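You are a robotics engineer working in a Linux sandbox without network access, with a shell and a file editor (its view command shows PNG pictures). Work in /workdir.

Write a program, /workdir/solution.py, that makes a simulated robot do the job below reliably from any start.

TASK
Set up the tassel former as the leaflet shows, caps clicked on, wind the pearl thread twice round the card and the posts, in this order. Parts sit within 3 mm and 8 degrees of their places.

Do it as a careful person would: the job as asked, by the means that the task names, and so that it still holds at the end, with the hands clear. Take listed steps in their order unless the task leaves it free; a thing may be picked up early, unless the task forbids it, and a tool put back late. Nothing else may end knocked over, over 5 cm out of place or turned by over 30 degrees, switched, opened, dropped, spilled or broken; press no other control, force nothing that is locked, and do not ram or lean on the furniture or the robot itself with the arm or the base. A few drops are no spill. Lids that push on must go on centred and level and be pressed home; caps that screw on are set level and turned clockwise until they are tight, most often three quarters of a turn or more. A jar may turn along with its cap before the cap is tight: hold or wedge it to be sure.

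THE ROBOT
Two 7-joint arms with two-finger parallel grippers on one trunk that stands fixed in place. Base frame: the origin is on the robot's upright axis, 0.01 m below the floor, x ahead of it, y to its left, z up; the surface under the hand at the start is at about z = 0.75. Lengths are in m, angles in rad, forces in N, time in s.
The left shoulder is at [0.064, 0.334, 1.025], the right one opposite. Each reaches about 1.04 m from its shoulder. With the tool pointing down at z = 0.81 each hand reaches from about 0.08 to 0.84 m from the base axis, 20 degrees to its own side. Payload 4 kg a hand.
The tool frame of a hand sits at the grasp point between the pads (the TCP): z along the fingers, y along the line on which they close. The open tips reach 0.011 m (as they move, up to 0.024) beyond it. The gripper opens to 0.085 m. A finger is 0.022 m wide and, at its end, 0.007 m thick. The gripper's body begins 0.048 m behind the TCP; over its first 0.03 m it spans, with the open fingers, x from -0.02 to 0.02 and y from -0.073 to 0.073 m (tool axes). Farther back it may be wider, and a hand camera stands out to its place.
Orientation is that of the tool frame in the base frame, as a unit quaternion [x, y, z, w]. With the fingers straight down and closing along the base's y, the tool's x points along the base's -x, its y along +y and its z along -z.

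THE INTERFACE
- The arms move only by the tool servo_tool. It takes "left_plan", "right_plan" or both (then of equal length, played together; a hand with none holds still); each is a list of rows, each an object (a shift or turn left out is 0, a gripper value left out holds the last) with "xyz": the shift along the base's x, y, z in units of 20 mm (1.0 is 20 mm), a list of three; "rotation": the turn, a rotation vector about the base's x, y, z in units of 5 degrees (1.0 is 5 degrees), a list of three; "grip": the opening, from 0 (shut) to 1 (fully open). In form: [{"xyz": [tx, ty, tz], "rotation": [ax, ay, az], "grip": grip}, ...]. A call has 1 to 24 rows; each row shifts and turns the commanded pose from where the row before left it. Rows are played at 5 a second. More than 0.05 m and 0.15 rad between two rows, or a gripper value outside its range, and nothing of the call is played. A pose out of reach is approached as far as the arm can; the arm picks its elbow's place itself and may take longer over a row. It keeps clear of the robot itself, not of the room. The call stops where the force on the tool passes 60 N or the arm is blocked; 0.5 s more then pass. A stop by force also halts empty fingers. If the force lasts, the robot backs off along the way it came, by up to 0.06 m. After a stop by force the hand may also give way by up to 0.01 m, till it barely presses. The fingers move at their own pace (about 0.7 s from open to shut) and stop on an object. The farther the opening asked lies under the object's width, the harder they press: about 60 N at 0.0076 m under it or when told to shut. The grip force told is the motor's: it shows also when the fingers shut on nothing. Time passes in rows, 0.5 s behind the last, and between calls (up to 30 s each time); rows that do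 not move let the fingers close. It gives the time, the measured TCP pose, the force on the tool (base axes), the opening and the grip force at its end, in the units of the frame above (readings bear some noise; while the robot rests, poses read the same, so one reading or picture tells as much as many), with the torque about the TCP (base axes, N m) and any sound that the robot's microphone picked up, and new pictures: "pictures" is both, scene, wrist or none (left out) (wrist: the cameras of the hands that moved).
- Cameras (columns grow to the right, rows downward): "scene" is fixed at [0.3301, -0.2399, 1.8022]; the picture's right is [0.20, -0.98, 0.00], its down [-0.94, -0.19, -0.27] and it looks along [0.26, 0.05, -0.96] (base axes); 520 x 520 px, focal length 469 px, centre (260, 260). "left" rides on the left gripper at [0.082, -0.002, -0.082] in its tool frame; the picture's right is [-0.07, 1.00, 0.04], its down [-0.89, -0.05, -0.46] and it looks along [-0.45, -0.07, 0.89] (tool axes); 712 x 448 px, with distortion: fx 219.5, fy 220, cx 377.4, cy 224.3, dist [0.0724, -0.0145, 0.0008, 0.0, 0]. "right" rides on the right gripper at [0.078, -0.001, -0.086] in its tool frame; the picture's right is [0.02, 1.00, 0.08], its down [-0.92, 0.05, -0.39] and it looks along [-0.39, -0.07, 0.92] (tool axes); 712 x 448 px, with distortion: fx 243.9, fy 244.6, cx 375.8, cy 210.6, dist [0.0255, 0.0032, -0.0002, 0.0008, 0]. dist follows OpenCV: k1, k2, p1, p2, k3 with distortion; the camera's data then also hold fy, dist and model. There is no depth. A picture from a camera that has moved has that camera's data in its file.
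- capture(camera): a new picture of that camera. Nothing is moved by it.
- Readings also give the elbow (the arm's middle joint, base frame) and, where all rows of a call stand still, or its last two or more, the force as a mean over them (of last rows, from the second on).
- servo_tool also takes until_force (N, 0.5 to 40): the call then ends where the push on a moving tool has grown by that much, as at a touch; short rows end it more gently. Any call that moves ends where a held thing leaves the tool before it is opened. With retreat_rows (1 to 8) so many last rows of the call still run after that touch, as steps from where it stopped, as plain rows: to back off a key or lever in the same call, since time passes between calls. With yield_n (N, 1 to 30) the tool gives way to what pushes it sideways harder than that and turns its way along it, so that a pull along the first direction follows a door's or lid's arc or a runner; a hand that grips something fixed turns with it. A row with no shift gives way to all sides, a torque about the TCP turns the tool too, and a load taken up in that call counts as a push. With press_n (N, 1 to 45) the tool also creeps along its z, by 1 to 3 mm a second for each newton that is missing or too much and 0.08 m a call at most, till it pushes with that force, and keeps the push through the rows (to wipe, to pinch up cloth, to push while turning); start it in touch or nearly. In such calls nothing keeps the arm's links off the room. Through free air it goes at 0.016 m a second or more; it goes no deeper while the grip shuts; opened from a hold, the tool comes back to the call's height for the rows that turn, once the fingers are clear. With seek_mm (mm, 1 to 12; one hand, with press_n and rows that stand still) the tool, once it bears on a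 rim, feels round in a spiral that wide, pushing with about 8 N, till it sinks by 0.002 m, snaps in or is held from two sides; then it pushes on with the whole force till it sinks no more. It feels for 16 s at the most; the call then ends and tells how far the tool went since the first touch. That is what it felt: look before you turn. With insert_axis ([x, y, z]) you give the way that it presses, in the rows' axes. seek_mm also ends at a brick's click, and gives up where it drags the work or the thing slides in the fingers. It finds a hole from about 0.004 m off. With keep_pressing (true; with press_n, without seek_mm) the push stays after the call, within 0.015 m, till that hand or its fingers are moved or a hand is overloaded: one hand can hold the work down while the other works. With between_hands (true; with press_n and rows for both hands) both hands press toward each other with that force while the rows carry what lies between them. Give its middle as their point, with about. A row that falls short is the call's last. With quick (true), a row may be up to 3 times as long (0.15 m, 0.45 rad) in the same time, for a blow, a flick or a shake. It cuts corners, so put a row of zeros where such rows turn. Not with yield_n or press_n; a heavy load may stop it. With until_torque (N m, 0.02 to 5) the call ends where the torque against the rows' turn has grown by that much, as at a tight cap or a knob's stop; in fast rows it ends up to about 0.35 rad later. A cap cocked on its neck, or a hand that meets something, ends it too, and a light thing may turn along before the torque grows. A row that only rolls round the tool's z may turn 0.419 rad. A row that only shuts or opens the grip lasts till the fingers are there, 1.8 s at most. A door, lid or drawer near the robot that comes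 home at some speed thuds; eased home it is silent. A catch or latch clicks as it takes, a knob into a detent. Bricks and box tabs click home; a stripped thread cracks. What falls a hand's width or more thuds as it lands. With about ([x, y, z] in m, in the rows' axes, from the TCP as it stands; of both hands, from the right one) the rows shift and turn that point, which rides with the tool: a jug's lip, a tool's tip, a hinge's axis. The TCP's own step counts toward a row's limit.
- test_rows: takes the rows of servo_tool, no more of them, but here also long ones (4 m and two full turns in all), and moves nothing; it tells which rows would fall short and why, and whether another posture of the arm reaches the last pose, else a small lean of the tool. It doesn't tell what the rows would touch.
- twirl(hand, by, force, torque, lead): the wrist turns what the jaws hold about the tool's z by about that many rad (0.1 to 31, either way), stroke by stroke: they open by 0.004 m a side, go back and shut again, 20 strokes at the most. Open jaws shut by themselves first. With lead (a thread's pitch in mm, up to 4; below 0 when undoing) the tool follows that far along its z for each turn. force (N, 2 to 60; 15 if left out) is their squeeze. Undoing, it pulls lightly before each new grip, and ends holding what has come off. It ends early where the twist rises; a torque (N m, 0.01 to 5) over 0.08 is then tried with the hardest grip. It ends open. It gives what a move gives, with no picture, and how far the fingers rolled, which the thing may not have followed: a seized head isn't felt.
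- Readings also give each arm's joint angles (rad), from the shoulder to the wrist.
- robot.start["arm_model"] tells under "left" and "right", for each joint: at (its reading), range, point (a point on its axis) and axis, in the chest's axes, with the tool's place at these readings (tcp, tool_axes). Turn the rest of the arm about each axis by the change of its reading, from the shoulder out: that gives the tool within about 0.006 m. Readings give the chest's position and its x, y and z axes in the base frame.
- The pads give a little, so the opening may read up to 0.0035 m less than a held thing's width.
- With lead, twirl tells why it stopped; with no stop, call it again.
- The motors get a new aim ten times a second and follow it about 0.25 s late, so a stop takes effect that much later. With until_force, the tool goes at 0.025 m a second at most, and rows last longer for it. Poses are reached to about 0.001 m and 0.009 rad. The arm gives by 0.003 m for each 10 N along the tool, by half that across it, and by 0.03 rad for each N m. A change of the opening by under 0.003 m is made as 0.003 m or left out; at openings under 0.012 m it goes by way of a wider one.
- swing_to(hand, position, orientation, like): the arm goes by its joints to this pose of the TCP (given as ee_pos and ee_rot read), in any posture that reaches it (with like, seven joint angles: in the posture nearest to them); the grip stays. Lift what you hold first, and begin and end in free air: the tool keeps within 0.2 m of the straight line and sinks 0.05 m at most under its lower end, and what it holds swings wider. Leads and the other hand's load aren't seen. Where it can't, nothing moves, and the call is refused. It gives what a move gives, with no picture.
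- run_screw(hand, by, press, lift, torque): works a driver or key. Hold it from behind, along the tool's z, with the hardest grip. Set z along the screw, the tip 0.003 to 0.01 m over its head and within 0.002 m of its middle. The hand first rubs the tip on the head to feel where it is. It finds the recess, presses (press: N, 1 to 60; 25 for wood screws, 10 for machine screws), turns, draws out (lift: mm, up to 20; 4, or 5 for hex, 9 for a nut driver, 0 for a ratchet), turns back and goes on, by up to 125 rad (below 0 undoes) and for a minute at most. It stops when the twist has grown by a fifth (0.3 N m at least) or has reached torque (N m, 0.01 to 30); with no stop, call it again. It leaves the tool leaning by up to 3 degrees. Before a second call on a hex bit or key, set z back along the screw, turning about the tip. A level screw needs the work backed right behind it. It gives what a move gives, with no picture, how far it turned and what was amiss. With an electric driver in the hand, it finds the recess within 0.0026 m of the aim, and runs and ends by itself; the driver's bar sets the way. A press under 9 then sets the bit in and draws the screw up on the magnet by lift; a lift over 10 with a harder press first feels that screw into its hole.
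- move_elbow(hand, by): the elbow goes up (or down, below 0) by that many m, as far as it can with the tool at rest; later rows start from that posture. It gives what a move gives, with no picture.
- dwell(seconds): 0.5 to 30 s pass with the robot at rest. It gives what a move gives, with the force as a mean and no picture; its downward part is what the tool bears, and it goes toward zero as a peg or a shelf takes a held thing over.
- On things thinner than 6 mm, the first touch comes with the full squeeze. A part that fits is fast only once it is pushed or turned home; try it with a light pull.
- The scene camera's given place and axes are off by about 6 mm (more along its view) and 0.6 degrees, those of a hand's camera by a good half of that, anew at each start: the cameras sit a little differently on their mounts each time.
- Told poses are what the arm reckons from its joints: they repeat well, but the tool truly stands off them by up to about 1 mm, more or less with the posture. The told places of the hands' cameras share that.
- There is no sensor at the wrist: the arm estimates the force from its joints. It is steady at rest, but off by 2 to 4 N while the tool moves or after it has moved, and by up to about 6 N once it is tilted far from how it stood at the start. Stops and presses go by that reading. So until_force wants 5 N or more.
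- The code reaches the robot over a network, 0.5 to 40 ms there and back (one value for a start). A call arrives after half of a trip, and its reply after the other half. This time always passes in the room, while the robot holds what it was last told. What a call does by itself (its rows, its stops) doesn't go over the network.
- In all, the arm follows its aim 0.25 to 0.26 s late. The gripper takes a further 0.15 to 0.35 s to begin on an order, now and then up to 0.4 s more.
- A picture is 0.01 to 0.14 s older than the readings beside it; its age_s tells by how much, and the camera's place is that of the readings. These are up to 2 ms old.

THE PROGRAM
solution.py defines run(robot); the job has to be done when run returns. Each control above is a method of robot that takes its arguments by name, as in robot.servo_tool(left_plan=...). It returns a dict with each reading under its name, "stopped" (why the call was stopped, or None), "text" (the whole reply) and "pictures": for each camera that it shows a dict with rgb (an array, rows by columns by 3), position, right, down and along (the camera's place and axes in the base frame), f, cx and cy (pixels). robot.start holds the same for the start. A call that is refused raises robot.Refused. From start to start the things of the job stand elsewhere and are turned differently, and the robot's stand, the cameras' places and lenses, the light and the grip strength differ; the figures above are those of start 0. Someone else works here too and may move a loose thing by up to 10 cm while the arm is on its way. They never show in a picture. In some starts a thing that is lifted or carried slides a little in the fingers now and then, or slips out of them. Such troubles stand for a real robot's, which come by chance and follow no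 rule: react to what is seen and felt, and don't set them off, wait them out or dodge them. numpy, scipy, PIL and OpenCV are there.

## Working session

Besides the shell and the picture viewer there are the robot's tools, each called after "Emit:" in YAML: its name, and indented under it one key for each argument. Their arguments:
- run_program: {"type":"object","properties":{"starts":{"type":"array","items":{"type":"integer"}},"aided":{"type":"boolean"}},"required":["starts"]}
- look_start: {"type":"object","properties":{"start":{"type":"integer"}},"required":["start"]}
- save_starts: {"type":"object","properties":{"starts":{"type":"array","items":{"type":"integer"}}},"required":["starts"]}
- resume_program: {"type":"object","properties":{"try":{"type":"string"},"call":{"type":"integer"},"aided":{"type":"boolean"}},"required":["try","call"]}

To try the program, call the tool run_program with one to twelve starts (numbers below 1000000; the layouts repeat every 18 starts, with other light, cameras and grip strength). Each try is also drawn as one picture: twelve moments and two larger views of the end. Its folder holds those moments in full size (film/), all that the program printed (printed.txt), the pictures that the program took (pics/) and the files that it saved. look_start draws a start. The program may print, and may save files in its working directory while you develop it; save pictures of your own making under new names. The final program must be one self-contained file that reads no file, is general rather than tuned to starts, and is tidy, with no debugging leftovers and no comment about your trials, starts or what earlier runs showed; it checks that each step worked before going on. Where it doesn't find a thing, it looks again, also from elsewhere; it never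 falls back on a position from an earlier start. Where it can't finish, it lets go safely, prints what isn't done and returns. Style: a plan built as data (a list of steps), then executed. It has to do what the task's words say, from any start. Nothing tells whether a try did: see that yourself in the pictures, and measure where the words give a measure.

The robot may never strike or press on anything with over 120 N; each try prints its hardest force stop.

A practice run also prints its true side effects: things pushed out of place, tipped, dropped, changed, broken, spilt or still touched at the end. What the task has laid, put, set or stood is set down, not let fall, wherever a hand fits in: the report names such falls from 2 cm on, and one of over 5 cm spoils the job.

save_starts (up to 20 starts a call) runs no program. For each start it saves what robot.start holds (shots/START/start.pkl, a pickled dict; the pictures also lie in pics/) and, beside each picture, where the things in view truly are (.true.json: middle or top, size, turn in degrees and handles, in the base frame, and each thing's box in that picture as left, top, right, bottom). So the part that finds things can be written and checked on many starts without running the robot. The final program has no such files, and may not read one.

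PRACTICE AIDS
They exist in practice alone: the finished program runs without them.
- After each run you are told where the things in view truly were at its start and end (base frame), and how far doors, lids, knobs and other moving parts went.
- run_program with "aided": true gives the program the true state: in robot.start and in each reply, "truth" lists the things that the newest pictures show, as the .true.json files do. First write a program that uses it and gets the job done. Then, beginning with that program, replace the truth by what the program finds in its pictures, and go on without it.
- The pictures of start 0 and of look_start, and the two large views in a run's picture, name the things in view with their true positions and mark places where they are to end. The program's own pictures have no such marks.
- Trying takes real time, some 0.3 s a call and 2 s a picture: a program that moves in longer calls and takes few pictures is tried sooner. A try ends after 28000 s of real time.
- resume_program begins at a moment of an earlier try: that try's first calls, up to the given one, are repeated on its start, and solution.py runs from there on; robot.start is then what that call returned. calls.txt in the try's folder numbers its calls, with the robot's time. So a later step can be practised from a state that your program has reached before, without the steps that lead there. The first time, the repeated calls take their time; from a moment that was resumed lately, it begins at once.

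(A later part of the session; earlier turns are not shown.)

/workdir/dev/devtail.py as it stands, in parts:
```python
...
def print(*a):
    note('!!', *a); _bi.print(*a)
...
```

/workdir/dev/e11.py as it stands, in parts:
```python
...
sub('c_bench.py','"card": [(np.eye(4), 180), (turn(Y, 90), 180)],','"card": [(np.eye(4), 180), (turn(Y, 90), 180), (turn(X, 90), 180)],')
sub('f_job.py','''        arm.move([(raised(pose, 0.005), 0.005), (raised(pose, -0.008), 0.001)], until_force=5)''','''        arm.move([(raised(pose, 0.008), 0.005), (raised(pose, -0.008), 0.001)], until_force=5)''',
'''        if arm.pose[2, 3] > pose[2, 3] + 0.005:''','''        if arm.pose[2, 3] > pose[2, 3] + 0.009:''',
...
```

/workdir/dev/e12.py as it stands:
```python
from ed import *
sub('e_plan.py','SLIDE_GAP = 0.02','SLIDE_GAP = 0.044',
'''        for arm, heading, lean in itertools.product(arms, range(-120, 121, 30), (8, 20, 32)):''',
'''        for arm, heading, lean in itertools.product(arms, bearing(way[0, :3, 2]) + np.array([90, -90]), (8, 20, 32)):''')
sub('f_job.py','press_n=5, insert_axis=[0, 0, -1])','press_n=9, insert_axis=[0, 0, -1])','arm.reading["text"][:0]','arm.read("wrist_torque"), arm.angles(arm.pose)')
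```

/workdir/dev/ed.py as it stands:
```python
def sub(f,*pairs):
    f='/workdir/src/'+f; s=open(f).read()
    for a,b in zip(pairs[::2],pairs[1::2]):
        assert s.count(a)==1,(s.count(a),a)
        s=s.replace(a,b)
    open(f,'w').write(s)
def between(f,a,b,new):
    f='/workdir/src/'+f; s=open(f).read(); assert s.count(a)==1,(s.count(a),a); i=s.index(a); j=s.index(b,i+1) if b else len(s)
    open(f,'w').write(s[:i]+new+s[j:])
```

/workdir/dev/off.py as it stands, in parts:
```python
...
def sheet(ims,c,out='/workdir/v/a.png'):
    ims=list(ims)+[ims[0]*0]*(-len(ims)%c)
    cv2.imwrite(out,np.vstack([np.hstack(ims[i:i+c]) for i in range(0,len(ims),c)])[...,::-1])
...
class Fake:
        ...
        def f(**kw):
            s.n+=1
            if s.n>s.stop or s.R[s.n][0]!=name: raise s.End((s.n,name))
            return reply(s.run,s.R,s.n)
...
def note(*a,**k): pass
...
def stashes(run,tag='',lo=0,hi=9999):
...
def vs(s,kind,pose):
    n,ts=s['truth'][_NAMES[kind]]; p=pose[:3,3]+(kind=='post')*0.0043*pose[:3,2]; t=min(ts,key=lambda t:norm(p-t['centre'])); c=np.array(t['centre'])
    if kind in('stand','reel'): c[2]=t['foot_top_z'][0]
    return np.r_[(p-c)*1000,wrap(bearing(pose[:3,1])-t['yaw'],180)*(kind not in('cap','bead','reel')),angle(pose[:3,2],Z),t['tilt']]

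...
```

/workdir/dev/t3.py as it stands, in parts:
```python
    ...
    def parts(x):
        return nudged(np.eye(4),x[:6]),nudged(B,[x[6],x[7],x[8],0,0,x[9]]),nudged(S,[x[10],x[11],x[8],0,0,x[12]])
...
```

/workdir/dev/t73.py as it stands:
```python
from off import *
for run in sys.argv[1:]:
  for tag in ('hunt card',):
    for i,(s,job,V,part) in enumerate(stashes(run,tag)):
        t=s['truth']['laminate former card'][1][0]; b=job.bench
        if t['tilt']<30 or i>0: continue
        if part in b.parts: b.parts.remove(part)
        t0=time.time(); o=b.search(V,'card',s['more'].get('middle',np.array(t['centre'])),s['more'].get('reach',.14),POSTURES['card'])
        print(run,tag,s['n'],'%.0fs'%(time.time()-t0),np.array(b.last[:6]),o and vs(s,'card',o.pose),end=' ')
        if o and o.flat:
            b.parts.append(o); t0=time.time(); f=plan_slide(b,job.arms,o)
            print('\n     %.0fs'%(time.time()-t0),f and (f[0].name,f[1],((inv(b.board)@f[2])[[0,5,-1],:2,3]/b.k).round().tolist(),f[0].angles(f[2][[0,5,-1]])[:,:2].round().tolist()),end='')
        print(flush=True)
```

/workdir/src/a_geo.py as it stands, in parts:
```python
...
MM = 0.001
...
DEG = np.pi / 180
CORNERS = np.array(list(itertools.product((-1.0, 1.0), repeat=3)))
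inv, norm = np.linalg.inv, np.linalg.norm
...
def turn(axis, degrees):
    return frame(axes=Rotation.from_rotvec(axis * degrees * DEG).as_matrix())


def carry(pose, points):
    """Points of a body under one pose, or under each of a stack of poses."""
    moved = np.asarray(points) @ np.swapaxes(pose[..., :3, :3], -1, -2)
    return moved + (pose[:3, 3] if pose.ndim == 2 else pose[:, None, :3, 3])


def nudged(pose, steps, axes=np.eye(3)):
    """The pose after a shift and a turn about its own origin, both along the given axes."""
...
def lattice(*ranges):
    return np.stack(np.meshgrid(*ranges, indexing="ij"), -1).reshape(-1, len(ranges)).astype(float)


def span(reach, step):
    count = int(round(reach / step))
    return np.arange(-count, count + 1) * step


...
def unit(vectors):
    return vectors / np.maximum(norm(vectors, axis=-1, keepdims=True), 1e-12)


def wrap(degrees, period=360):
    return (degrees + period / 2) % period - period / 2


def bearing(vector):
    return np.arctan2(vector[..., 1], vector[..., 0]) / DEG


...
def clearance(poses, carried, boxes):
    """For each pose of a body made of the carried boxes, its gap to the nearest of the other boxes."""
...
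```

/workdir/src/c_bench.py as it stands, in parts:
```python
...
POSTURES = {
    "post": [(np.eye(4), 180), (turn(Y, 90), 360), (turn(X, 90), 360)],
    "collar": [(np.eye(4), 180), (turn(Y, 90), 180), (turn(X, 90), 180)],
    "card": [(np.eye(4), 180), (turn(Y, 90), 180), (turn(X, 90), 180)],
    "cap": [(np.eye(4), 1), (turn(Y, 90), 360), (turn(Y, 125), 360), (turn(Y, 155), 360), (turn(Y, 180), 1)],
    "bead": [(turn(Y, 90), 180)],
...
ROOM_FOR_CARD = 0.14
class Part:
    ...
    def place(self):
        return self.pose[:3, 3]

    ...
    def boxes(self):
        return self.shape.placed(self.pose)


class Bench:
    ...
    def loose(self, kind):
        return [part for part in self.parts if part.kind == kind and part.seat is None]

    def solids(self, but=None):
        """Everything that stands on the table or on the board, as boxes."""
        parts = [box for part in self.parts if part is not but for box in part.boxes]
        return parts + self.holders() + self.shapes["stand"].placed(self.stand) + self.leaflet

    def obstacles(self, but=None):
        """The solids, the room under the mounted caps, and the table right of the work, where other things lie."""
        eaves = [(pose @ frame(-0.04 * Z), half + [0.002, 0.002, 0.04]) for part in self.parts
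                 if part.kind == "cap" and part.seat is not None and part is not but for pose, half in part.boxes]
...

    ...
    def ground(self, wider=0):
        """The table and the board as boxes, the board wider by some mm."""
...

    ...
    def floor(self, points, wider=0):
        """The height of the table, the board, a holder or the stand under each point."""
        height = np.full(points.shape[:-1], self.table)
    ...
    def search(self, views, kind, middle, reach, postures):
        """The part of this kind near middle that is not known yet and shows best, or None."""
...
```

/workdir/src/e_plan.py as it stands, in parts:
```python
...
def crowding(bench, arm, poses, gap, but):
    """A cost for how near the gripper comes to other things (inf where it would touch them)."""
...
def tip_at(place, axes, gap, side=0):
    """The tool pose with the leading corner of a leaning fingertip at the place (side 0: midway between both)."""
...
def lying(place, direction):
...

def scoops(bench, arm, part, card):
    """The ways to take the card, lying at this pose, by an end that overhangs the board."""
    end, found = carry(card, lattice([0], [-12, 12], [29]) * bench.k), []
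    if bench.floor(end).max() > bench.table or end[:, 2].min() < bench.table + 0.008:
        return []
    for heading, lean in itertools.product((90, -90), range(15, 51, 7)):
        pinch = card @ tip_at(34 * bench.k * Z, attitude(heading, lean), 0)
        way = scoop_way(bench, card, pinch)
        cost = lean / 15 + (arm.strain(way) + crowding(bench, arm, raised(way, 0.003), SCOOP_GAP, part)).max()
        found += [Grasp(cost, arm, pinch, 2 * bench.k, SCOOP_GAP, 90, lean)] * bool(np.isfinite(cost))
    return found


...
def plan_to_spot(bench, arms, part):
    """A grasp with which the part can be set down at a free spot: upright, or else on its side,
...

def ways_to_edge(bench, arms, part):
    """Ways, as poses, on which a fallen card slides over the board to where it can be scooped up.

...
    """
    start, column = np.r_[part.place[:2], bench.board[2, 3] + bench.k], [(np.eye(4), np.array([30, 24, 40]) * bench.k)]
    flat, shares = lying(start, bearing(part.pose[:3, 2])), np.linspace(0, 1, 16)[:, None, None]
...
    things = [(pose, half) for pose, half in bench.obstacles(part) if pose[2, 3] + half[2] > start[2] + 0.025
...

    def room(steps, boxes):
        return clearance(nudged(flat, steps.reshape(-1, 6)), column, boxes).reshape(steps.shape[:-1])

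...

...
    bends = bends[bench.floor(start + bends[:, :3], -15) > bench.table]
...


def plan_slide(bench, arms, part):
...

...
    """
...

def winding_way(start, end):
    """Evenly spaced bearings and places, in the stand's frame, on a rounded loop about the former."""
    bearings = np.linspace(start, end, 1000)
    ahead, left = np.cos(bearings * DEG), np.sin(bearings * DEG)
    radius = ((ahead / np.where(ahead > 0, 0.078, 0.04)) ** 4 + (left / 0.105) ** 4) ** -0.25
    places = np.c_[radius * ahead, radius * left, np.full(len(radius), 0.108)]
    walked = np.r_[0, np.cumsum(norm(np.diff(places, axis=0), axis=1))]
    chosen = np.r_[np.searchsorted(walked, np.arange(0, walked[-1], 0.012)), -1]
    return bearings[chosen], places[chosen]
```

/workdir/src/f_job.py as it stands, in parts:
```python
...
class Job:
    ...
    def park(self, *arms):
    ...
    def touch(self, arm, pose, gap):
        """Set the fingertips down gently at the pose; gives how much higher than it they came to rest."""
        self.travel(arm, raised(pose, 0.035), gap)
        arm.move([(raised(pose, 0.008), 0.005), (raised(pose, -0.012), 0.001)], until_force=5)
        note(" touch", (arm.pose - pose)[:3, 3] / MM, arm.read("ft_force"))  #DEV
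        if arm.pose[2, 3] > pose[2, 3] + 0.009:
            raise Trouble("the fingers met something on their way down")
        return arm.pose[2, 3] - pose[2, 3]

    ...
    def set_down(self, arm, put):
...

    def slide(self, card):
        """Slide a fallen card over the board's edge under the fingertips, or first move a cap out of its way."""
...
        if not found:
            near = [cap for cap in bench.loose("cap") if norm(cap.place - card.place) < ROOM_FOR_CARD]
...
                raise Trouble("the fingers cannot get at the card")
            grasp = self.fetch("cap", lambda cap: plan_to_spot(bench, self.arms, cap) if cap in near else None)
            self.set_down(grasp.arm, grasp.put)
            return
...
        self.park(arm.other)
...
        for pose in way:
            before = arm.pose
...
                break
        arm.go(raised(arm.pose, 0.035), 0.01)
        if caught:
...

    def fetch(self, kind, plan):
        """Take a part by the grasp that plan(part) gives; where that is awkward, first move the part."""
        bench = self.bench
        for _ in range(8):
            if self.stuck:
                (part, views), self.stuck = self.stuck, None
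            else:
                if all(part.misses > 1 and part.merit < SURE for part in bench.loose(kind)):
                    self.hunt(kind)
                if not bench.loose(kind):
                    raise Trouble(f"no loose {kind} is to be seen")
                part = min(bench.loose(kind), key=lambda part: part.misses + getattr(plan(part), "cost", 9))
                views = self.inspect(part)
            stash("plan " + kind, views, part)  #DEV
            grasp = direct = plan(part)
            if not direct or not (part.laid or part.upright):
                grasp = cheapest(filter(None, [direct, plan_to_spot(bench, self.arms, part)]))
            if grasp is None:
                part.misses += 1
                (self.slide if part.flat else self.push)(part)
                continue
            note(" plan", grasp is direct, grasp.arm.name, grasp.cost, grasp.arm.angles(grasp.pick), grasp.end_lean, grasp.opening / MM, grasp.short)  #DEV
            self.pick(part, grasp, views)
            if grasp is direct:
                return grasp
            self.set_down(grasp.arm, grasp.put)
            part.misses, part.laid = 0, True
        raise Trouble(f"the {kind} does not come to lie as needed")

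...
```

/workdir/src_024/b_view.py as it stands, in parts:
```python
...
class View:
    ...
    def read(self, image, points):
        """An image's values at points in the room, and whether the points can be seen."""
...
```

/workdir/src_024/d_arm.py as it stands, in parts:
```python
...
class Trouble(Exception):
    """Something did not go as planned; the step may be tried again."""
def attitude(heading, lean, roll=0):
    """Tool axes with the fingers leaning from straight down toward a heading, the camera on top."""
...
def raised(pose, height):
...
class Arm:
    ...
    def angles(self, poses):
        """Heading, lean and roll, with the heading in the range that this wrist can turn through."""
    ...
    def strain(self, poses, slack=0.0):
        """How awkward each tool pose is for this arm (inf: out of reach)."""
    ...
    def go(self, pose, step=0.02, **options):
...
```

Emit:
run_program:
  starts: [19,20,21,22]
  aided: true

```text
start 19: the program ran to its end; ended at 319 s after 123 calls; force stops 0; side effects: fm card is still touched; picture: runs/028_start19/film.png
truly, at the start (base frame, m): grooved post middle [0.658, -0.304, 0.817], turned 89.0 degrees; post collar middle [0.469, -0.103, 0.762], turned -141.0 degrees; grooved post middle [0.657, -0.365, 0.817], turned 89.0 degrees; post collar middle [0.498, -0.017, 0.765], turned -135.0 degrees; laminate former card middle [0.588, -0.334, 0.797], turned -91.0 degrees; red post cap middle [0.494, -0.185, 0.768], turned 175.0 degrees; red post cap middle [0.689, -0.389, 0.768], turned 150.0 degrees; pearl thread middle [0.681, 0.241, 0.754]; card top [0.62, -0.15, 0.834], turned 75.0 degrees; winding stand middle [0.613, -0.177, 0.776], turned -105.0 degrees; maroon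 winding board middle [0.593, -0.174, 0.763], turned -91.0 degrees; teal end bead middle [0.597, 0.329, 0.759], turned 97.0 degrees; pink kurti middle [0.606, -0.708, 0.782], its own corners (two of the hem, then the upper outer ends) [[0.602, -0.628, 0.751], [0.61, -0.701, 0.751], [0.507, -0.756, 0.751], [0.683, -0.654, 0.751]], the middle of its top edge [0.582, -0.791, 0.755], 20% lying open; former leaflet middle [0.857, -0.201, 0.882], turned -94.0 degrees; reel holder middle [0.812, 0.184, 0.773], turned -83.0 degrees
truly, at the end (base frame, m): grooved post middle [0.658, -0.303, 0.817], turned 89.0 degrees; post collar middle [0.469, -0.103, 0.762], turned -141.0 degrees; grooved post middle [0.658, -0.365, 0.817], turned 89.0 degrees; post collar middle [0.498, -0.017, 0.765], turned -135.0 degrees; laminate former card middle [0.611, -0.177, 0.93], turned -105.0 degrees; red post cap middle [0.494, -0.185, 0.768], turned 175.0 degrees; red post cap middle [0.69, -0.389, 0.768], turned 150.0 degrees; pearl thread middle [0.681, 0.241, 0.754]; card top [0.62, -0.15, 0.834], turned 75.0 degrees; maroon winding board middle [0.593, -0.174, 0.763], turned -91.0 degrees; winding stand middle [0.613, -0.177, 0.776], turned -105.0 degrees; former leaflet middle [0.857, -0.201, 0.882], turned -94.0 degrees
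card: the card slipped out of the fingers
TEST: fingers opened on purpose at [ 0.6   -0.044  0.847]
card: the card slipped out of the fingers
solution.py:2121: UserWarning: Gimbal lock detected. Setting third angle to zero since it is not possible to uniquely determine all angles.
  grasp = job.fetch("card", lambda part: plan_to_seat(job.bench, job.arms, part, 0))
The former is set up and the thread is wound twice round it.

start 20: the program ran to its end; ended at 317 s after 145 calls; force stops 0; side effects: fm card is still touched; picture: runs/028_start20/film.png
truly, at the start (base frame, m): grooved post middle [0.673, -0.264, 0.8], turned 86.0 degrees; post collar middle [0.58, 0.04, 0.749], turned 84.0 degrees; grooved post middle [0.669, -0.325, 0.8], turned 86.0 degrees; post collar middle [0.487, -0.022, 0.739], turned -68.0 degrees; laminate former card middle [0.602, -0.29, 0.781], turned -94.0 degrees; red post cap middle [0.531, -0.11, 0.751], turned 33.0 degrees; red post cap middle [0.525, -0.412, 0.742], turned 81.0 degrees; pearl thread middle [0.761, 0.244, 0.737]; card top [0.631, -0.083, 0.817], turned 79.0 degrees; yellow thumb nut middle [0.722, -0.345, 1.39], turned 86.0 degrees; yellow thumb nut middle [0.726, -0.286, 1.39], turned 86.0 degrees; yellow thumb nut middle [0.718, -0.405, 1.39], turned 86.0 degrees; winding stand middle [0.625, -0.11, 0.76], turned -101.0 degrees; maroon winding board middle [0.616, -0.133, 0.747], turned -94.0 degrees; teal end bead middle [0.657, 0.332, 0.743], turned 125.0 degrees; twister crank middle [0.734, -0.164, 1.401], turned -94.0 degrees
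truly, at the end (base frame, m): grooved post middle [0.672, -0.267, 0.8], turned 86.0 degrees; post collar middle [0.579, 0.038, 0.749], turned 84.0 degrees; grooved post middle [0.667, -0.328, 0.8], turned 86.0 degrees; post collar middle [0.487, -0.022, 0.739], turned -68.0 degrees; laminate former card middle [0.625, -0.11, 0.915], turned -101.0 degrees; red post cap middle [0.53, -0.113, 0.751], turned 33.0 degrees; red post cap middle [0.525, -0.412, 0.742], turned 81.0 degrees; pearl thread middle [0.761, 0.244, 0.737]; card top [0.63, -0.085, 0.817], turned 79.0 degrees; winding stand middle [0.624, -0.113, 0.76], turned -101.0 degrees; maroon winding board middle [0.615, -0.135, 0.747], turned -94.0 degrees; former leaflet middle [0.859, -0.174, 0.866], turned -94.0 degrees; reel holder middle [0.893, 0.147, 0.757], turned -97.0 degrees
TEST: fingers opened on purpose at [0.608 0.009 0.83 ]
card: the stand is not where it was
The former is set up and the thread is wound twice round it.

start 21: the program ran to its end; ended at 159 s after 56 calls; force stops 0; side effects: fm card is still touched; picture: runs/028_start21/film.png
truly, at the start (base frame, m): grooved post middle [0.669, -0.257, 0.801], turned 85.0 degrees; post collar middle [0.499, 0.167, 0.739], turned 23.0 degrees; grooved post middle [0.684, -0.296, 0.801], turned 92.0 degrees; post collar middle [0.515, -0.059, 0.749], turned 172.0 degrees; laminate former card middle [0.613, -0.268, 0.781], turned -88.0 degrees; red post cap middle [0.629, -0.348, 0.742], turned -136.0 degrees; red post cap middle [0.538, -0.332, 0.751], turned 15.0 degrees; pearl thread middle [0.704, 0.316, 0.737]; card top [0.613, -0.091, 0.817], turned 94.0 degrees
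truly, at the end (base frame, m): grooved post middle [0.669, -0.257, 0.801], turned 85.0 degrees; post collar middle [0.499, 0.167, 0.739], turned 23.0 degrees; grooved post middle [0.684, -0.296, 0.801], turned 92.0 degrees; post collar middle [0.515, -0.059, 0.749], turned 172.0 degrees; laminate former card middle [0.61, 0.033, 0.781], turned -70.0 degrees; red post cap middle [0.629, -0.348, 0.742], turned -136.0 degrees; red post cap middle [0.538, -0.332, 0.751], turned 15.0 degrees; pearl thread middle [0.704, 0.316, 0.737]; card top [0.613, -0.091, 0.817], turned 94.0 degrees; maroon winding board middle [0.609, -0.108, 0.747], turned -88.0 degrees; winding stand middle [0.615, -0.119, 0.76], turned -86.0 degrees; reel holder middle [0.812, 0.24, 0.756], turned -92.0 degrees; former leaflet middle [0.871, -0.166, 0.866], turned -83.0 degrees; teal end bead middle [0.62, 0.385, 0.743], turned 116.0 degrees
TEST: fingers opened on purpose at [0.586 0.031 0.831]
The former is set up and the thread is wound twice round it.

start 22: the program ran to its end; ended at 169 s after 58 calls; force stops 0; side effects: fm card is still touched; picture: runs/028_start22/film.png
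truly, at the start (base frame, m): grooved post middle [0.78, -0.223, 0.81], turned 94.0 degrees; post collar middle [0.668, 0.103, 0.756], turned 102.0 degrees; grooved post middle [0.763, -0.299, 0.81], turned 77.0 degrees; post collar middle [0.619, -0.188, 0.756], turned -172.0 degrees; laminate former card middle [0.71, -0.261, 0.79], turned -86.0 degrees; red post cap middle [0.568, -0.143, 0.749], turned -53.0 degrees; red post cap middle [0.638, -0.115, 0.759], turned -67.0 degrees; pearl thread middle [0.779, 0.268, 0.744]; card top [0.707, -0.051, 0.827], turned 108.0 degrees; teal end bead middle [0.671, 0.353, 0.75], turned 85.0 degrees; winding stand middle [0.716, -0.079, 0.768], turned -72.0 degrees; maroon winding board middle [0.701, -0.096, 0.754], turned -86.0 degrees
truly, at the end (base frame, m): grooved post middle [0.78, -0.223, 0.81], turned 94.0 degrees; post collar middle [0.668, 0.103, 0.756], turned 102.0 degrees; grooved post middle [0.763, -0.299, 0.81], turned 77.0 degrees; post collar middle [0.619, -0.188, 0.756], turned -172.0 degrees; laminate former card middle [0.692, 0.051, 0.794], turned 45.0 degrees; red post cap middle [0.568, -0.143, 0.749], turned -53.0 degrees; red post cap middle [0.638, -0.115, 0.759], turned -67.0 degrees; pearl thread middle [0.779, 0.268, 0.744]; card top [0.707, -0.051, 0.827], turned 108.0 degrees; winding stand middle [0.716, -0.079, 0.768], turned -72.0 degrees; maroon winding board middle [0.701, -0.096, 0.754], turned -86.0 degrees; reel holder middle [0.908, 0.203, 0.763], turned -88.0 degrees; teal end bead middle [0.671, 0.353, 0.75], turned 85.0 degrees; former leaflet middle [0.933, -0.103, 0.873], turned -86.0 degrees
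TEST: fingers opened on purpose at [0.682 0.074 0.835]
The former is set up and the thread is wound twice round it.
```

```bash
cd /workdir; for s in 19 20 21 22; do echo "=== $s"; sed -n '/TEST/,$p' runs/028_start$s/log.txt | cut -c1-150 | head -36; done
```

```text
=== 19
#70 !! TEST: fingers opened on purpose at [0.60 -0.04 0.85]
#73    heard/stop None stopped in row 5 (right hand): the held thing left the tool;
#73 !! card: the card slipped out of the fingers
#81 hunt card [0.70 0.53 0.63 0.44 0.23 0.20] <-0.5 0.5 -0.0 y0 t90/90>
#87 inspect card [0.68 -0.04] <-0.2 0.5 0.3 y0 t90/90>
#87  slide right [[-1.09 132.4 26.7] [-1.09 132.4 26.7] [-2.9 216.0 26.7]] [[45.3 8.0 0.00] [-0.66 8.0 0.00]]
#89  touch [0.11 0.64 0.88] [-0.30 -2.3 1.60]
#90  slid [0.51 0.74 0.78] [-0.80 0.00 5.1] [-0.17 0.02 0.00] [44.9 8.6 0.16]
#91     card <-1.2 -0.5 0.3 y0 t90/90>
#92  slid [0.61 0.24 0.58] [-0.30 0.20 5.2] [-0.10 0.02 -0.06] [45.5 7.8 0.21]
#93     card <-0.2 0.5 0.3 y0 t90/90>
#94  slid [0.75 -1.79 0.38] [-0.70 -4.1 9.3] [0.11 0.09 0.03] [36.2 8.0 -0.32]
#95     card <-0.7 2.1 0.3 y0 t90/90>
#96  slid [0.29 0.86 0.28] [0.50 -3.4 10.3] [-0.18 0.18 0.09] [26.6 8.1 -0.15]
#97     card <-1.1 -0.3 0.3 y-0 t90/90>
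#98  slid [0.54 -1.13 0.38] [0.80 -4.3 9.1] [0.03 0.18 0.19] [17.9 7.9 0.03]
#99     card <-0.6 2.3 0.3 y-0 t90/90>
#100  slid [-0.49 0.11 0.28] [0.70 -4.1 9.8] [-0.02 0.15 0.16] [8.4 8.3 0.08]
#101     card <-0.0 1.0 0.3 y-0 t90/90>
#102  slid [0.10 0.28 0.58] [-0.20 -3.2 9.9] [-0.05 0.09 0.01] [-0.45 8.0 0.15]
#103     card <-0.5 0.6 0.3 y-1 t90/90>
#111 inspect card [0.61 -0.09] <-0.6 0.0 0.2 y-0 t90/90>
#111  plan True right 3.2 [35.8 -0.00 -90.0] 36 16.0 0
#113  touch [-0.15 1.09 -2.2] [0.30 -3.6 2.7]
#116  gap 2.0 1.90
#123 watch [-0.18 0.03 0.25] [-24.7 62.0 -0.10] 0.95
#123  register <-1.4 0.7 -0.4 y0 t0/0> [0.48 0.82]
#123  held [-0.76 -0.03 2.3] [-0.08 0.15 -0.33] <-0.0 0.8 -0.5 y-0 t1/180> [0.03 0.78]
#123 !! The former is set up and the thread is wound twice round it.
#123 END clock 318.5 cpu 97.3 wall 410.4
=== 20
#50 !! TEST: fingers opened on purpose at [0.61 0.01 0.83]
#56 watch [-0.19 0.23 0.31] [-50.2 49.9 0.11] 0.45
#56  register <0.6 -0.3 -0.6 y-0 t0/0> [0.00 0.00]
#56 !! card: the stand is not where it was
#59  lower [0 0] 6 left 25.4 entry 18.0 [-0.21 -0.17] [-1.10 1.10 1.60]
#62  lower [0 1.10] 6 left 24.2 entry 18.0 [0.78 -1.95] [-3.2 1.20 0.80]
#65  lower [0 -1.10] 6 left 12.3 entry 18.0 [0.01 0.11] [0.30 1.50 1.90]
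#66  lower [0 -1.10] 10 left 12.3 entry 18.0 [0.11 0.21] [0.10 1.50 1.30]
#67  lower [0 -1.10] 15 left 12.2 entry 18.0 [0.21 0.31] [0.70 1.10 1.80]
#70  lower [1.30 0] 6 left 12.4 entry 18.0 [0.02 -1.12] [-1.50 -1.20 0.50]
#71  lower [1.30 0] 10 left 12.2 entry 18.0 [0.22 0.08] [-1.60 -1.30 1.30]
#72  lower [1.30 0] 15 left 12.2 entry 18.0 [0.02 -0.12] [-2.1 -0.60 2.7]
#75  lower [-1.30 0] 6 left 12.5 entry 18.0 [0.37 -0.02] [0.20 1.40 1.30]
#76  lower [-1.30 0] 10 left 12.5 entry 18.0 [0.37 0.18] [0.50 1.50 1.40]
#77  lower [-1.30 0] 15 left 12.2 entry 18.0 [-0.43 -0.12] [2.8 1.90 2.3]
#80  lower [1.10 1.30] 6 left 12.1 entry 18.0 [-0.34 -0.33] [0.40 1.60 1.00]
#81  lower [1.10 1.30] 10 left 12.0 entry 18.0 [-0.04 -0.23] [-0.40 2.2 0.80]
#82  lower [1.10 1.30] 15 left 11.9 entry 18.0 [0.26 0.27] [-0.90 2.4 1.10]
#85  lower [-1.10 -1.30] 6 left 12.1 entry 18.0 [0.42 1.09] [0.80 5.0 2.9]
#86  lower [-1.10 -1.30] 10 left 12.3 entry 18.0 [-0.08 0.89] [1.50 5.6 2.8]
#87  lower [-1.10 -1.30] 15 left 12.0 entry 18.0 [0.92 0.59] [0.40 3.5 3.4]
#90  lower [1.10 -1.30] 6 left 12.3 entry 18.0 [-0.03 0.52] [-1.10 0.10 2.8]
#91  lower [1.10 -1.30] 10 left 12.4 entry 18.0 [0.07 0.72] [-0.10 2.3 3.6]
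#92  lower [1.10 -1.30] 15 left 12.3 entry 18.0 [0.07 0.62] [-0.50 2.7 3.4]
#95  lower [-1.10 1.30] 6 left 11.9 entry 18.0 [-0.08 -1.26] [1.40 -1.70 2.1]
#96  lower [-1.10 1.30] 10 left 11.7 entry 18.0 [0.92 -0.76] [-0.20 0.70 1.20]
#97  lower [-1.10 1.30] 15 left 11.6 entry 18.0 [0.82 -0.36] [-0.40 0.30 3.2]
#100  lower [0 2.3] 6 left 25.5 entry 18.0 [0.64 -1.33] [-1.50 0.40 1.90]
#103  lower [0 -2.3] 6 left 12.0 entry 18.0 [0.04 1.28] [0.80 4.8 2.0]
#104  lower [0 -2.3] 10 left 11.7 entry 18.0 [0.14 0.48] [-0.30 2.1 1.50]
#105  lower [0 -2.3] 15 left 11.7 entry 18.0 [0.24 0.38] [0.60 2.6 3.2]
#108  lower [0 3.5] 6 left 11.5 entry 18.0 [0.51 -0.50] [-1.00 2.0 0.60]
#109  lower [0 3.5] 10 left 11.5 entry 18.0 [0.61 -0.40] [-0.70 1.20 1.40]
#110  lower [0 3.5] 15 left 11.5 entry 18.0 [-0.59 -0.20] [-0.10 1.10 0.30]
#113  lower [0 -3.5] 6 left 17.1 entry 18.0 [-0.13 0.06] [0.90 0.50 0.80]
#116  lower [2.5 0] 6 left 11.2 entry 18.0 [-0.46 -1.18] [-2.9 0.10 1.60]
=== 21
#51 !! TEST: fingers opened on purpose at [0.59 0.03 0.83]
#56 watch [-0.21 0.12 0.31] [-25.6 50.0 -0.03] 0.17
#56  register <0.5 -0.3 -1.6 y0 t0/0> [0.00 0.66]
#56  held [-1.17 -0.08 -0.04] [0.08 -0.40 0.20] <-4.8 2.0 7.0 y-4 t27/25> [0.05 0.01]
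#56 !! The former is set up and the thread is wound twice round it.
#56 END clock 159.5 cpu 68.7 wall 236.8
=== 22
#53 !! TEST: fingers opened on purpose at [0.68 0.07 0.83]
#58 watch [-0.18 -0.03 0.27] [28.0 49.7 0.33] 0.81
#58  register <-0.2 0.7 -1.2 y-0 t0/0> [0.03 0.79]
#58  held [-0.95 0.00 4.9] [-0.34 0.38 -0.25] <-0.8 -0.0 -1.2 y-1 t42/41> [0.27 0.45]
#58 !! The former is set up and the thread is wound twice round it.
#58 END clock 169.4 cpu 60.2 wall 236.9
```

```bash
cd /workdir/dev; cat > e13.py <<'E'
from ed import *
between('e_plan.py','def ways_to_edge(','def winding_way(','''def ways_to_edge(bench, arms, part):
    """Ways, as poses, on which a fallen card slides over the board to where it can be scooped up.

    Each has one bend and keeps clear of all things but the low ones that the card lies on. From those
    it goes off across its slope, since the fingers would skid down a slope.
    """
    start, column = np.r_[part.place[:2], bench.board[2, 3] + bench.k], [(np.eye(4), np.array([30, 24, 40]) * bench.k)]
    flat, shares = lying(start, bearing(part.pose[:3, 2])), np.linspace(0, 1, 16)[:, None, None]
    normal, chance = part.pose[:3, 0] * np.sign(part.pose[2, 0]), np.random.default_rng(part.misses)
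    things = [(pose, half) for pose, half in bench.obstacles(part) if pose[2, 3] + half[2] > start[2] + 0.025
              or clearance(flat[None], column, [(pose, half)])[0] > -0.004]

    def room(steps, boxes):
        return clearance(nudged(flat, steps.reshape(-1, 6)), column, boxes).reshape(steps.shape[:-1])

    def step_to(x, y, direction):
        goal = bench.board @ lying(np.array([x, y, 1]) * bench.k, direction)
        return np.r_[goal[:3, 3] - start, 0, 0, wrap(bearing(goal[:3, 2]) - bearing(flat[:3, 2]), 180) * DEG], goal

    bends = lattice(span(0.08, 0.005), span(0.08, 0.005), [0], [0], [0], span(30, 15) * DEG)
    bends = bends[bench.floor(start + bends[:, :3], -15) > bench.table]
    bends = bends[room(shares * bends, things).min(0) > min(room(np.zeros((1, 6)), things)[0] - 0.001, 0.001)]
    goals = [step_to(-96, y, 180) for y in span(200, 6)]
    goals += [step_to(x, 216 * side, 90 * side) for x in span(80, 8) for side in (-1, 1)]
    for end, goal in sorted(goals, key=lambda pair: norm(pair[0][:2]) + 0.04 * abs(pair[0][5])):
        if room(end[None], bench.obstacles(part))[0] > 0.003 and any(scoops(bench, arm, part, goal) for arm in arms):
            free = bends[room(bends + shares * (end - bends), things).min(0) > 0]
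            if len(free):
                ways = np.r_[shares[::3] * free, free + shares[1:] * (end - free)]
                steps, rooms = np.diff(ways, axis=0), room(ways[1:], bench.obstacles(part))
                skid = np.maximum(0.82 - unit(Z - 0.45 * unit(steps[..., :3])) @ normal, 0) * (rooms < 0)
                costs = norm(steps * [1, 1, 0, 0, 0, 0.04], axis=2) * (3 + 200 * skid - 400 * rooms.clip(-0.005, 0.005))
                costs = costs.sum(0) * (1 + 0.1 * part.misses * chance.random(len(free)))
                yield nudged(flat, ways[:, costs.argmin()])


def plan_slide(bench, arms, part):
    """An arm, an opening and the tool poses with which the fingertips slide a fallen card to the edge, or None.

    The card turns with the hand only if the fingers stand far apart on it.
    """
    if bench.floor(carry(part.pose, part.shape.skin)).max() == bench.table:
        return None
    slope = -part.pose[:2, 0] / part.pose[2, 0]
    for way in itertools.islice(ways_to_edge(bench, arms, part), 8):
        options = []
        for arm, spin, lean in itertools.product(arms, range(0, 360, 18), (8, 20, 32)):
            axes, aslant = attitude(bearing(way[0, :3, 2]) + spin, lean), abs(np.cos(spin * DEG))
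            gap = 0.044 if aslant < 0.5 else 0.024
            rise = abs(slope @ axes[:2, 1]) * (gap / 2 + 0.005) + bench.k
            poses = way @ inv(way[0]) @ tip_at(part.place + rise * Z, axes, gap)
            bother = arm.strain(poses) / 2 + crowding(bench, arm, raised(poses, 0.004), gap, part)
            options.append((bother.max() + lean / 30 + 4 * aslant, arm, gap, poses))
        if np.isfinite(min(options, key=first)[0]):
            return min(options, key=first)[1:]
    return None


''')
sub('e_plan.py','SLIDE_GAP = 0.044\n','')
between('f_job.py','    def slide(self, card):','    def fetch(','''    def slide(self, card):
        """Slide a fallen card over the board's edge under the fingertips, or first move a cap out of its way."""
        bench, found = self.bench, plan_slide(self.bench, self.arms, card)
        if not found:
            near = [cap for cap in bench.loose("cap") if norm(cap.place - card.place) < ROOM_FOR_CARD]
            if not near:
                raise Trouble("the fingers cannot get at the card")
            grasp = self.fetch("cap", lambda cap: plan_to_spot(bench, self.arms, cap) if cap in near else None)
            self.set_down(grasp.arm, grasp.put)
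            return
        arm, gap, way = found
        note(" slide", arm.name, gap, (inv(bench.board) @ way)[[0, 5, -1], :3, 3] / bench.k, arm.angles(way[[0, 5, -1]])[:, :2])  #DEV
        self.park(arm.other)
        self.touch(arm, way[0], gap)
        under, heights, caught = inv(way[0]) @ card.pose, [], False
        for pose in way:
            before = arm.pose
            arm.go(raised(pose, (before - pose)[2, 3]), 0.003, press_n=9, insert_axis=[0, 0, -1])
            heights.append(arm.pose[2, 3])
            card.pose, caught = pose @ under, arm.read("ft_force")[:2] @ unit((before - pose)[:2, 3]) > 7
            note(" slid", (arm.pose - pose)[:3, 3] / MM, arm.read("ft_force"))  #DEV
            if caught or np.ptp(heights) > 0.006:
                break
        arm.go(raised(arm.pose, 0.035), 0.01)
        if caught:
            raise Trouble("the card has caught on something")

''')
sub('f_job.py','(raised(pose, -0.008), 0.001)], until_force=5)','(raised(pose, -0.012), 0.001)], until_force=5)')
E
python3 e13.py; sed -i 's/f and (f\[0\].name,.*,end/f and (f[0].name,f[1],((inv(b.board)@f[2])[[0,5,-1],:2,3]\/b.k).round().tolist(),f[0].angles(f[2][[0,5,-1]])[:,:2].round().tolist()),end/; s/i>1/i>0/' t73.py; python3 t73.py 025_19 025_23 025_24 025_25 025_26 025_28 026_23 026_24 027_23 028_19
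```

```text
025_19 hunt card 179 7s [0.59 0.46 0.17 0.17 0.12 0.11] [  1.54  -0.28   0.99   0.11  78.6  103.  ] 
     2s ('right', 0.044, [[-47.0, -163.0], [-58.0, -157.0], [-96.0, -157.0]], [[89.0, 8.0], [89.0, 8.0], [89.0, 8.0]])
025_23 hunt card 159 5s [0.78 0.59 0.17 0.17 0.16 0.14] [-0.76  0.55 -1.57 -0.23 95.21 84.  ] 
     2s ('right', 0.044, [[-59.0, -136.0], [-67.0, -158.0], [-96.0, -157.0]], [[83.0, 8.0], [83.0, 8.0], [83.0, 8.0]])
025_24 hunt card 169 6s [0.84 0.73 0.25 0.15 0.12 0.1 ] [-1.68 -1.52 -0.25  0.16 90.03 90.  ] 
     2s ('right', 0.044, [[-36.0, -110.0], [-31.0, -100.0], [-96.0, -96.0]], [[93.0, 20.0], [78.0, 20.0], [88.0, 20.0]])
025_25 hunt card 190 4s [0.71 0.68 0.25 0.12 0.02 0.  ] [ 0.13 -0.58 -0.63  0.43 92.21 87.  ] 
     3s ('right', 0.044, [[-23.0, -125.0], [-103.0, -89.0], [-96.0, -96.0]], [[43.0, 20.0], [73.0, 20.0], [89.0, 20.0]])
025_26 hunt card 177 6s [0.84 0.6  0.13 0.1  0.07 0.03] [ 1.16  0.44 -1.1  -0.54 90.54 90.  ] 
     2s ('right', 0.044, [[-63.0, 169.0], [-63.0, 169.0], [-67.0, 216.0]], [[11.0, 8.0], [11.0, 8.0], [2.0, 8.0]])
025_28 hunt card 173 6s [0.74 0.24 0.27 0.25 0.18 0.15] [-0.38  0.26 -0.65 -0.12 89.4  90.  ] 
     7s None
026_23 hunt card 195 5s [0.68 0.47 0.18 0.17 0.14 0.13] [ -0.78   0.16  -0.76   0.13 106.4   73.  ] 
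     3s ('right', 0.044, [[42.0, -142.0], [44.0, -116.0], [-96.0, -96.0]], [[81.0, 20.0], [81.0, 20.0], [83.0, 20.0]])
026_24 hunt card 172 7s [0.78 0.48 0.24 0.21 0.17 0.1 ] [-1.82 -1.51 -0.82 -0.3  88.03 88.  ] 
     3s ('right', 0.044, [[45.0, -111.0], [24.0, -111.0], [-96.0, -96.0]], [[84.0, 20.0], [84.0, 20.0], [88.0, 20.0]])
027_23 hunt card 57 6s [0.76 0.61 0.2  0.11 0.07 0.06] [-0.08 -0.51 -1.07 -0.59 89.5  90.  ] 
     10s None
```

```bash
cd /workdir/dev; sed -n 1,75p ../src/a_geo.py
```

```text
"""Set up the tassel former and wind the pearl thread twice round it.

The right hand builds, the left hand watches from the side and fetches what lies
out of the right hand's reach. Things are found by fitting models of them to the
hand cameras' pictures. Poses are 4x4 matrices; models are given in millimetres.
"""
import contextlib
import copy
import itertools
from typing import Callable, NamedTuple

import cv2
import numpy as np
from scipy import ndimage, signal
from scipy.spatial.transform import Rotation

X, Y, Z = np.eye(3)
MM = 0.001
WORK_HEIGHT = 0.75
DEG = np.pi / 180
CORNERS = np.array(list(itertools.product((-1.0, 1.0), repeat=3)))
inv, norm = np.linalg.inv, np.linalg.norm


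# ---------------------------------------------------------------- geometry

def frame(place=(0, 0, 0), axes=np.eye(3)):
    pose = np.eye(4)
    pose[:3, :3], pose[:3, 3] = axes, place
    return pose


def turn(axis, degrees):
    return frame(axes=Rotation.from_rotvec(axis * degrees * DEG).as_matrix())


def carry(pose, points):
    """Points of a body under one pose, or under each of a stack of poses."""
    moved = np.asarray(points) @ np.swapaxes(pose[..., :3, :3], -1, -2)
    return moved + (pose[:3, 3] if pose.ndim == 2 else pose[:, None, :3, 3])


def nudged(pose, steps, axes=np.eye(3)):
    """The pose after a shift and a turn about its own origin, both along the given axes."""
    steps = np.asarray(steps, float)
    out = np.broadcast_to(pose, steps.shape[:-1] + (4, 4)).copy()
    out[..., :3, :3] = Rotation.from_rotvec(steps[..., 3:] @ axes.T).as_matrix() @ pose[..., :3, :3]
    out[..., :3, 3] += steps[..., :3] @ axes.T
    return out


def lattice(*ranges):
    return np.stack(np.meshgrid(*ranges, indexing="ij"), -1).reshape(-1, len(ranges)).astype(float)


def span(reach, step):
    count = int(round(reach / step))
    return np.arange(-count, count + 1) * step


def first(items):
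    return items[0]


def unit(vectors):
    return vectors / np.maximum(norm(vectors, axis=-1, keepdims=True), 1e-12)


def wrap(degrees, period=360):
    return (degrees + period / 2) % period - period / 2


def bearing(vector):
    return np.arctan2(vector[..., 1], vector[..., 0]) / DEG
```

```bash
cd /workdir/dev; cat > e14.py <<'E'
from ed import *
sub('a_geo.py','from scipy.spatial.transform import Rotation','from scipy.sparse.csgraph import dijkstra\nfrom scipy.spatial import KDTree\nfrom scipy.spatial.transform import Rotation')
sub('e_plan.py','''def scoops(bench, arm, part, card):
    """The ways to take the card, lying at this pose, by an end that overhangs the board."""
    end, found = carry(card, lattice([0], [-12, 12], [29]) * bench.k), []
    if bench.floor(end).max() > bench.table or end[:, 2].min() < bench.table + 0.008:
        return []
''','''def overhangs(bench, cards, by):
    """Whether the top end of each lying card stands out over the board's edge by so many mm."""
    return bench.floor(carry(cards, lattice([0], [-12, 12], [40 - by]) * bench.k)).max(-1) == bench.table


def scoops(bench, arm, part, card):
    """The ways to take the card, lying on the board at this pose, by its overhanging end."""
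    if not overhangs(bench, card, 11) or overhangs(bench, card, 32):
        return []
    found = []
''')
between('e_plan.py','def ways_to_edge(','def plan_slide(','''def ways_to_edge(bench, arms, part):
    """Ways, as poses, on which a fallen card slides over the board to where it can be scooped up.

    They keep clear of all things but the low ones that the card lies on. From those they lead
    off across the card's slope, since the fingers would skid down it.
    """
    flat = lying(np.r_[part.place[:2], bench.board[2, 3] + bench.k], bearing(part.pose[:3, 2]))
    column, normal = [(np.eye(4), np.array([30, 24, 40]) * bench.k)], part.pose[:3, 0] * np.sign(part.pose[2, 0])
    things = [(pose, half) for pose, half in bench.obstacles(part) if pose[2, 3] + half[2] > flat[2, 3] + 0.025
              or clearance(flat[None], column, [(pose, half)])[0] > -0.004]
    shifts = lattice(span(0.2, 0.004), span(0.1, 0.004), [0], [0], [0], span(90, 5) * DEG)
    shifts = shifts[np.argsort(norm(shifts, axis=1))]
    inside = bench.floor(part.place + shifts[:, :3], -10) > bench.table
    shifts = shifts[inside | ~inside[0] & (norm(shifts, axis=1) < 0.05)]
    room = clearance(nudged(flat, shifts), column, things)
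    shifts, room = (values[room > min(room[0], 0) - 0.001] for values in (shifts, room))
    poses, tree = nudged(flat, shifts), KDTree(shifts * [1, 1, 0, 0, 0, 0.045])
    steps = tree.sparse_distance_matrix(tree, 0.007, output_type="coo_matrix")
    skid = np.maximum(0.82 - unit(Z - 0.45 * unit(shifts[steps.col, :3] - shifts[steps.row, :3])) @ normal, 0)
    propped = clearance(poses, column, bench.obstacles(part)) < np.minimum(room, 0.003)
    steps.data *= 1 + 10 * np.maximum(1 - room[steps.col] / 0.005, 0) ** 2 + (3 + 80 * skid) * propped[steps.row]
    costs, before = dijkstra(steps, indices=0, return_predecessors=True)
    ends = np.where(overhangs(bench, poses, 15)[:, None, None], poses, poses @ turn(X, 180))
    costs[~overhangs(bench, ends, 15) | overhangs(bench, ends, 19) | propped] = np.inf
    while np.isfinite(costs.min()):
        way = [costs.argmin()]
        costs[tree.query_ball_point(tree.data[way[0]], 0.009)] = np.inf
        if any(grasp.cost < 5 for arm in arms for grasp in scoops(bench, arm, part, ends[way[0]])):
            while way[-1]:
                way.append(before[way[-1]])
            yield poses[[0] + way[:-1:2][::-1]]


''')
sub('f_job.py','way)[[0, 5, -1], :3, 3] / bench.k, arm.angles(way[[0, 5, -1]])','way)[[0, len(way) // 2, -1], :3, 3] / bench.k, arm.angles(way[[0, len(way) // 2, -1]])')
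E
python3 e14.py; cat > t73.py <<'E'
from off import *
ims=[]
for run in sys.argv[1:]:
    for i,(s,job,V,part) in enumerate(stashes(run,'hunt card')):
        t=s['truth']['laminate former card'][1][0]; b=job.bench
        if t['tilt']<30: continue
        if part in b.parts: b.parts.remove(part)
        t0=time.time(); o=b.search(V,'card',s['more'].get('middle',np.array(t['centre'])),s['more'].get('reach',.14),POSTURES['card'])
        print(run,s['n'],'%.0fs'%(time.time()-t0),np.array(b.last[:6]),o and vs(s,'card',o.pose),end=' ')
        if o and o.flat:
            b.parts.append(o); t0=time.time(); f=plan_slide(b,job.arms,o)
            print('\n     %.0fs'%(time.time()-t0),f and (f[0].name,f[1],len(f[2]),f[0].angles(f[2][[0,-1]])[:,:2].round().tolist()),end='')
            im=np.full((330,400,3),255,np.uint8); y0=carry(inv(b.board),o.place)[1]
            def box(P,h,c):
                q=carry(inv(b.board)@P,CORNERS*h); px=np.c_[200-(q[:,1]-y0)*1200,130-q[:,0]*1200]
                cv2.polylines(im,[cv2.convexHull((px*16).astype(np.int32))],True,c,1,cv2.LINE_AA,4)
            for P,h in b.solids(o)+b.ground()[1:]: box(P,h,(0,0,0))
            if f:
                flat=lying(o.place,bearing(o.pose[:3,2]))
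                for P in f[2]: box(P@inv(f[2][0])@flat,o.shape.boxes[0][1],(120,160,255))
                box(P@inv(f[2][0])@flat,o.shape.boxes[0][1],(0,160,0))
            box(*o.boxes[0],(255,0,0)); cv2.putText(im,run,(2,12),0,0.42,(0,0,0)); ims.append(im)
        print(flush=True); break
sheet(ims,3)
E
python3 t73.py 025_19 025_23 025_24 025_25 025_26 025_28 026_23 026_24 027_23
```

```text
025_19 179 7s [0.59 0.46 0.17 0.17 0.12 0.11] [  1.54  -0.28   0.99   0.11  78.6  103.  ] 
     3s ('right', 0.044, 7, [[89.0, 8.0], [94.0, 8.0]])
025_23 159 6s [0.78 0.59 0.17 0.17 0.16 0.14] [-0.76  0.55 -1.57 -0.23 95.21 84.  ] 
     2s ('right', 0.044, 8, [[83.0, 8.0], [88.0, 8.0]])
025_24 169 8s [0.84 0.73 0.25 0.15 0.12 0.1 ] [-1.68 -1.52 -0.25  0.16 90.03 90.  ] 
     3s ('right', 0.044, 9, [[93.0, 8.0], [88.0, 8.0]])
025_25 190 5s [0.71 0.68 0.25 0.12 0.02 0.  ] [ 0.13 -0.58 -0.63  0.43 92.21 87.  ] 
     6s ('right', 0.044, 16, [[43.0, 20.0], [-37.0, 20.0]])
025_26 177 6s [0.84 0.6  0.13 0.1  0.07 0.03] [ 1.16  0.44 -1.1  -0.54 90.54 90.  ] 
     3s ('right', 0.044, 7, [[11.0, 8.0], [6.0, 8.0]])
025_28 173 5s [0.74 0.24 0.27 0.25 0.18 0.15] [-0.38  0.26 -0.65 -0.12 89.4  90.  ] 
     2s ('right', 0.044, 7, [[87.0, 8.0], [92.0, 8.0]])
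026_23 195 4s [0.68 0.47 0.18 0.17 0.14 0.13] [ -0.78   0.16  -0.76   0.13 106.4   73.  ] 
     5s ('right', 0.044, 22, [[81.0, 20.0], [76.0, 20.0]])
026_24 172 4s [0.78 0.48 0.24 0.21 0.17 0.1 ] [-1.82 -1.51 -0.82 -0.3  88.03 88.  ] 
     2s ('right', 0.044, 18, [[84.0, 20.0], [84.0, 20.0]])
027_23 57 5s [0.76 0.61 0.2  0.11 0.07 0.06] [-0.08 -0.51 -1.07 -0.59 89.5  90.  ] 
     3s ('right', 0.044, 13, [[-35.0, 20.0], [55.0, 20.0]])
```

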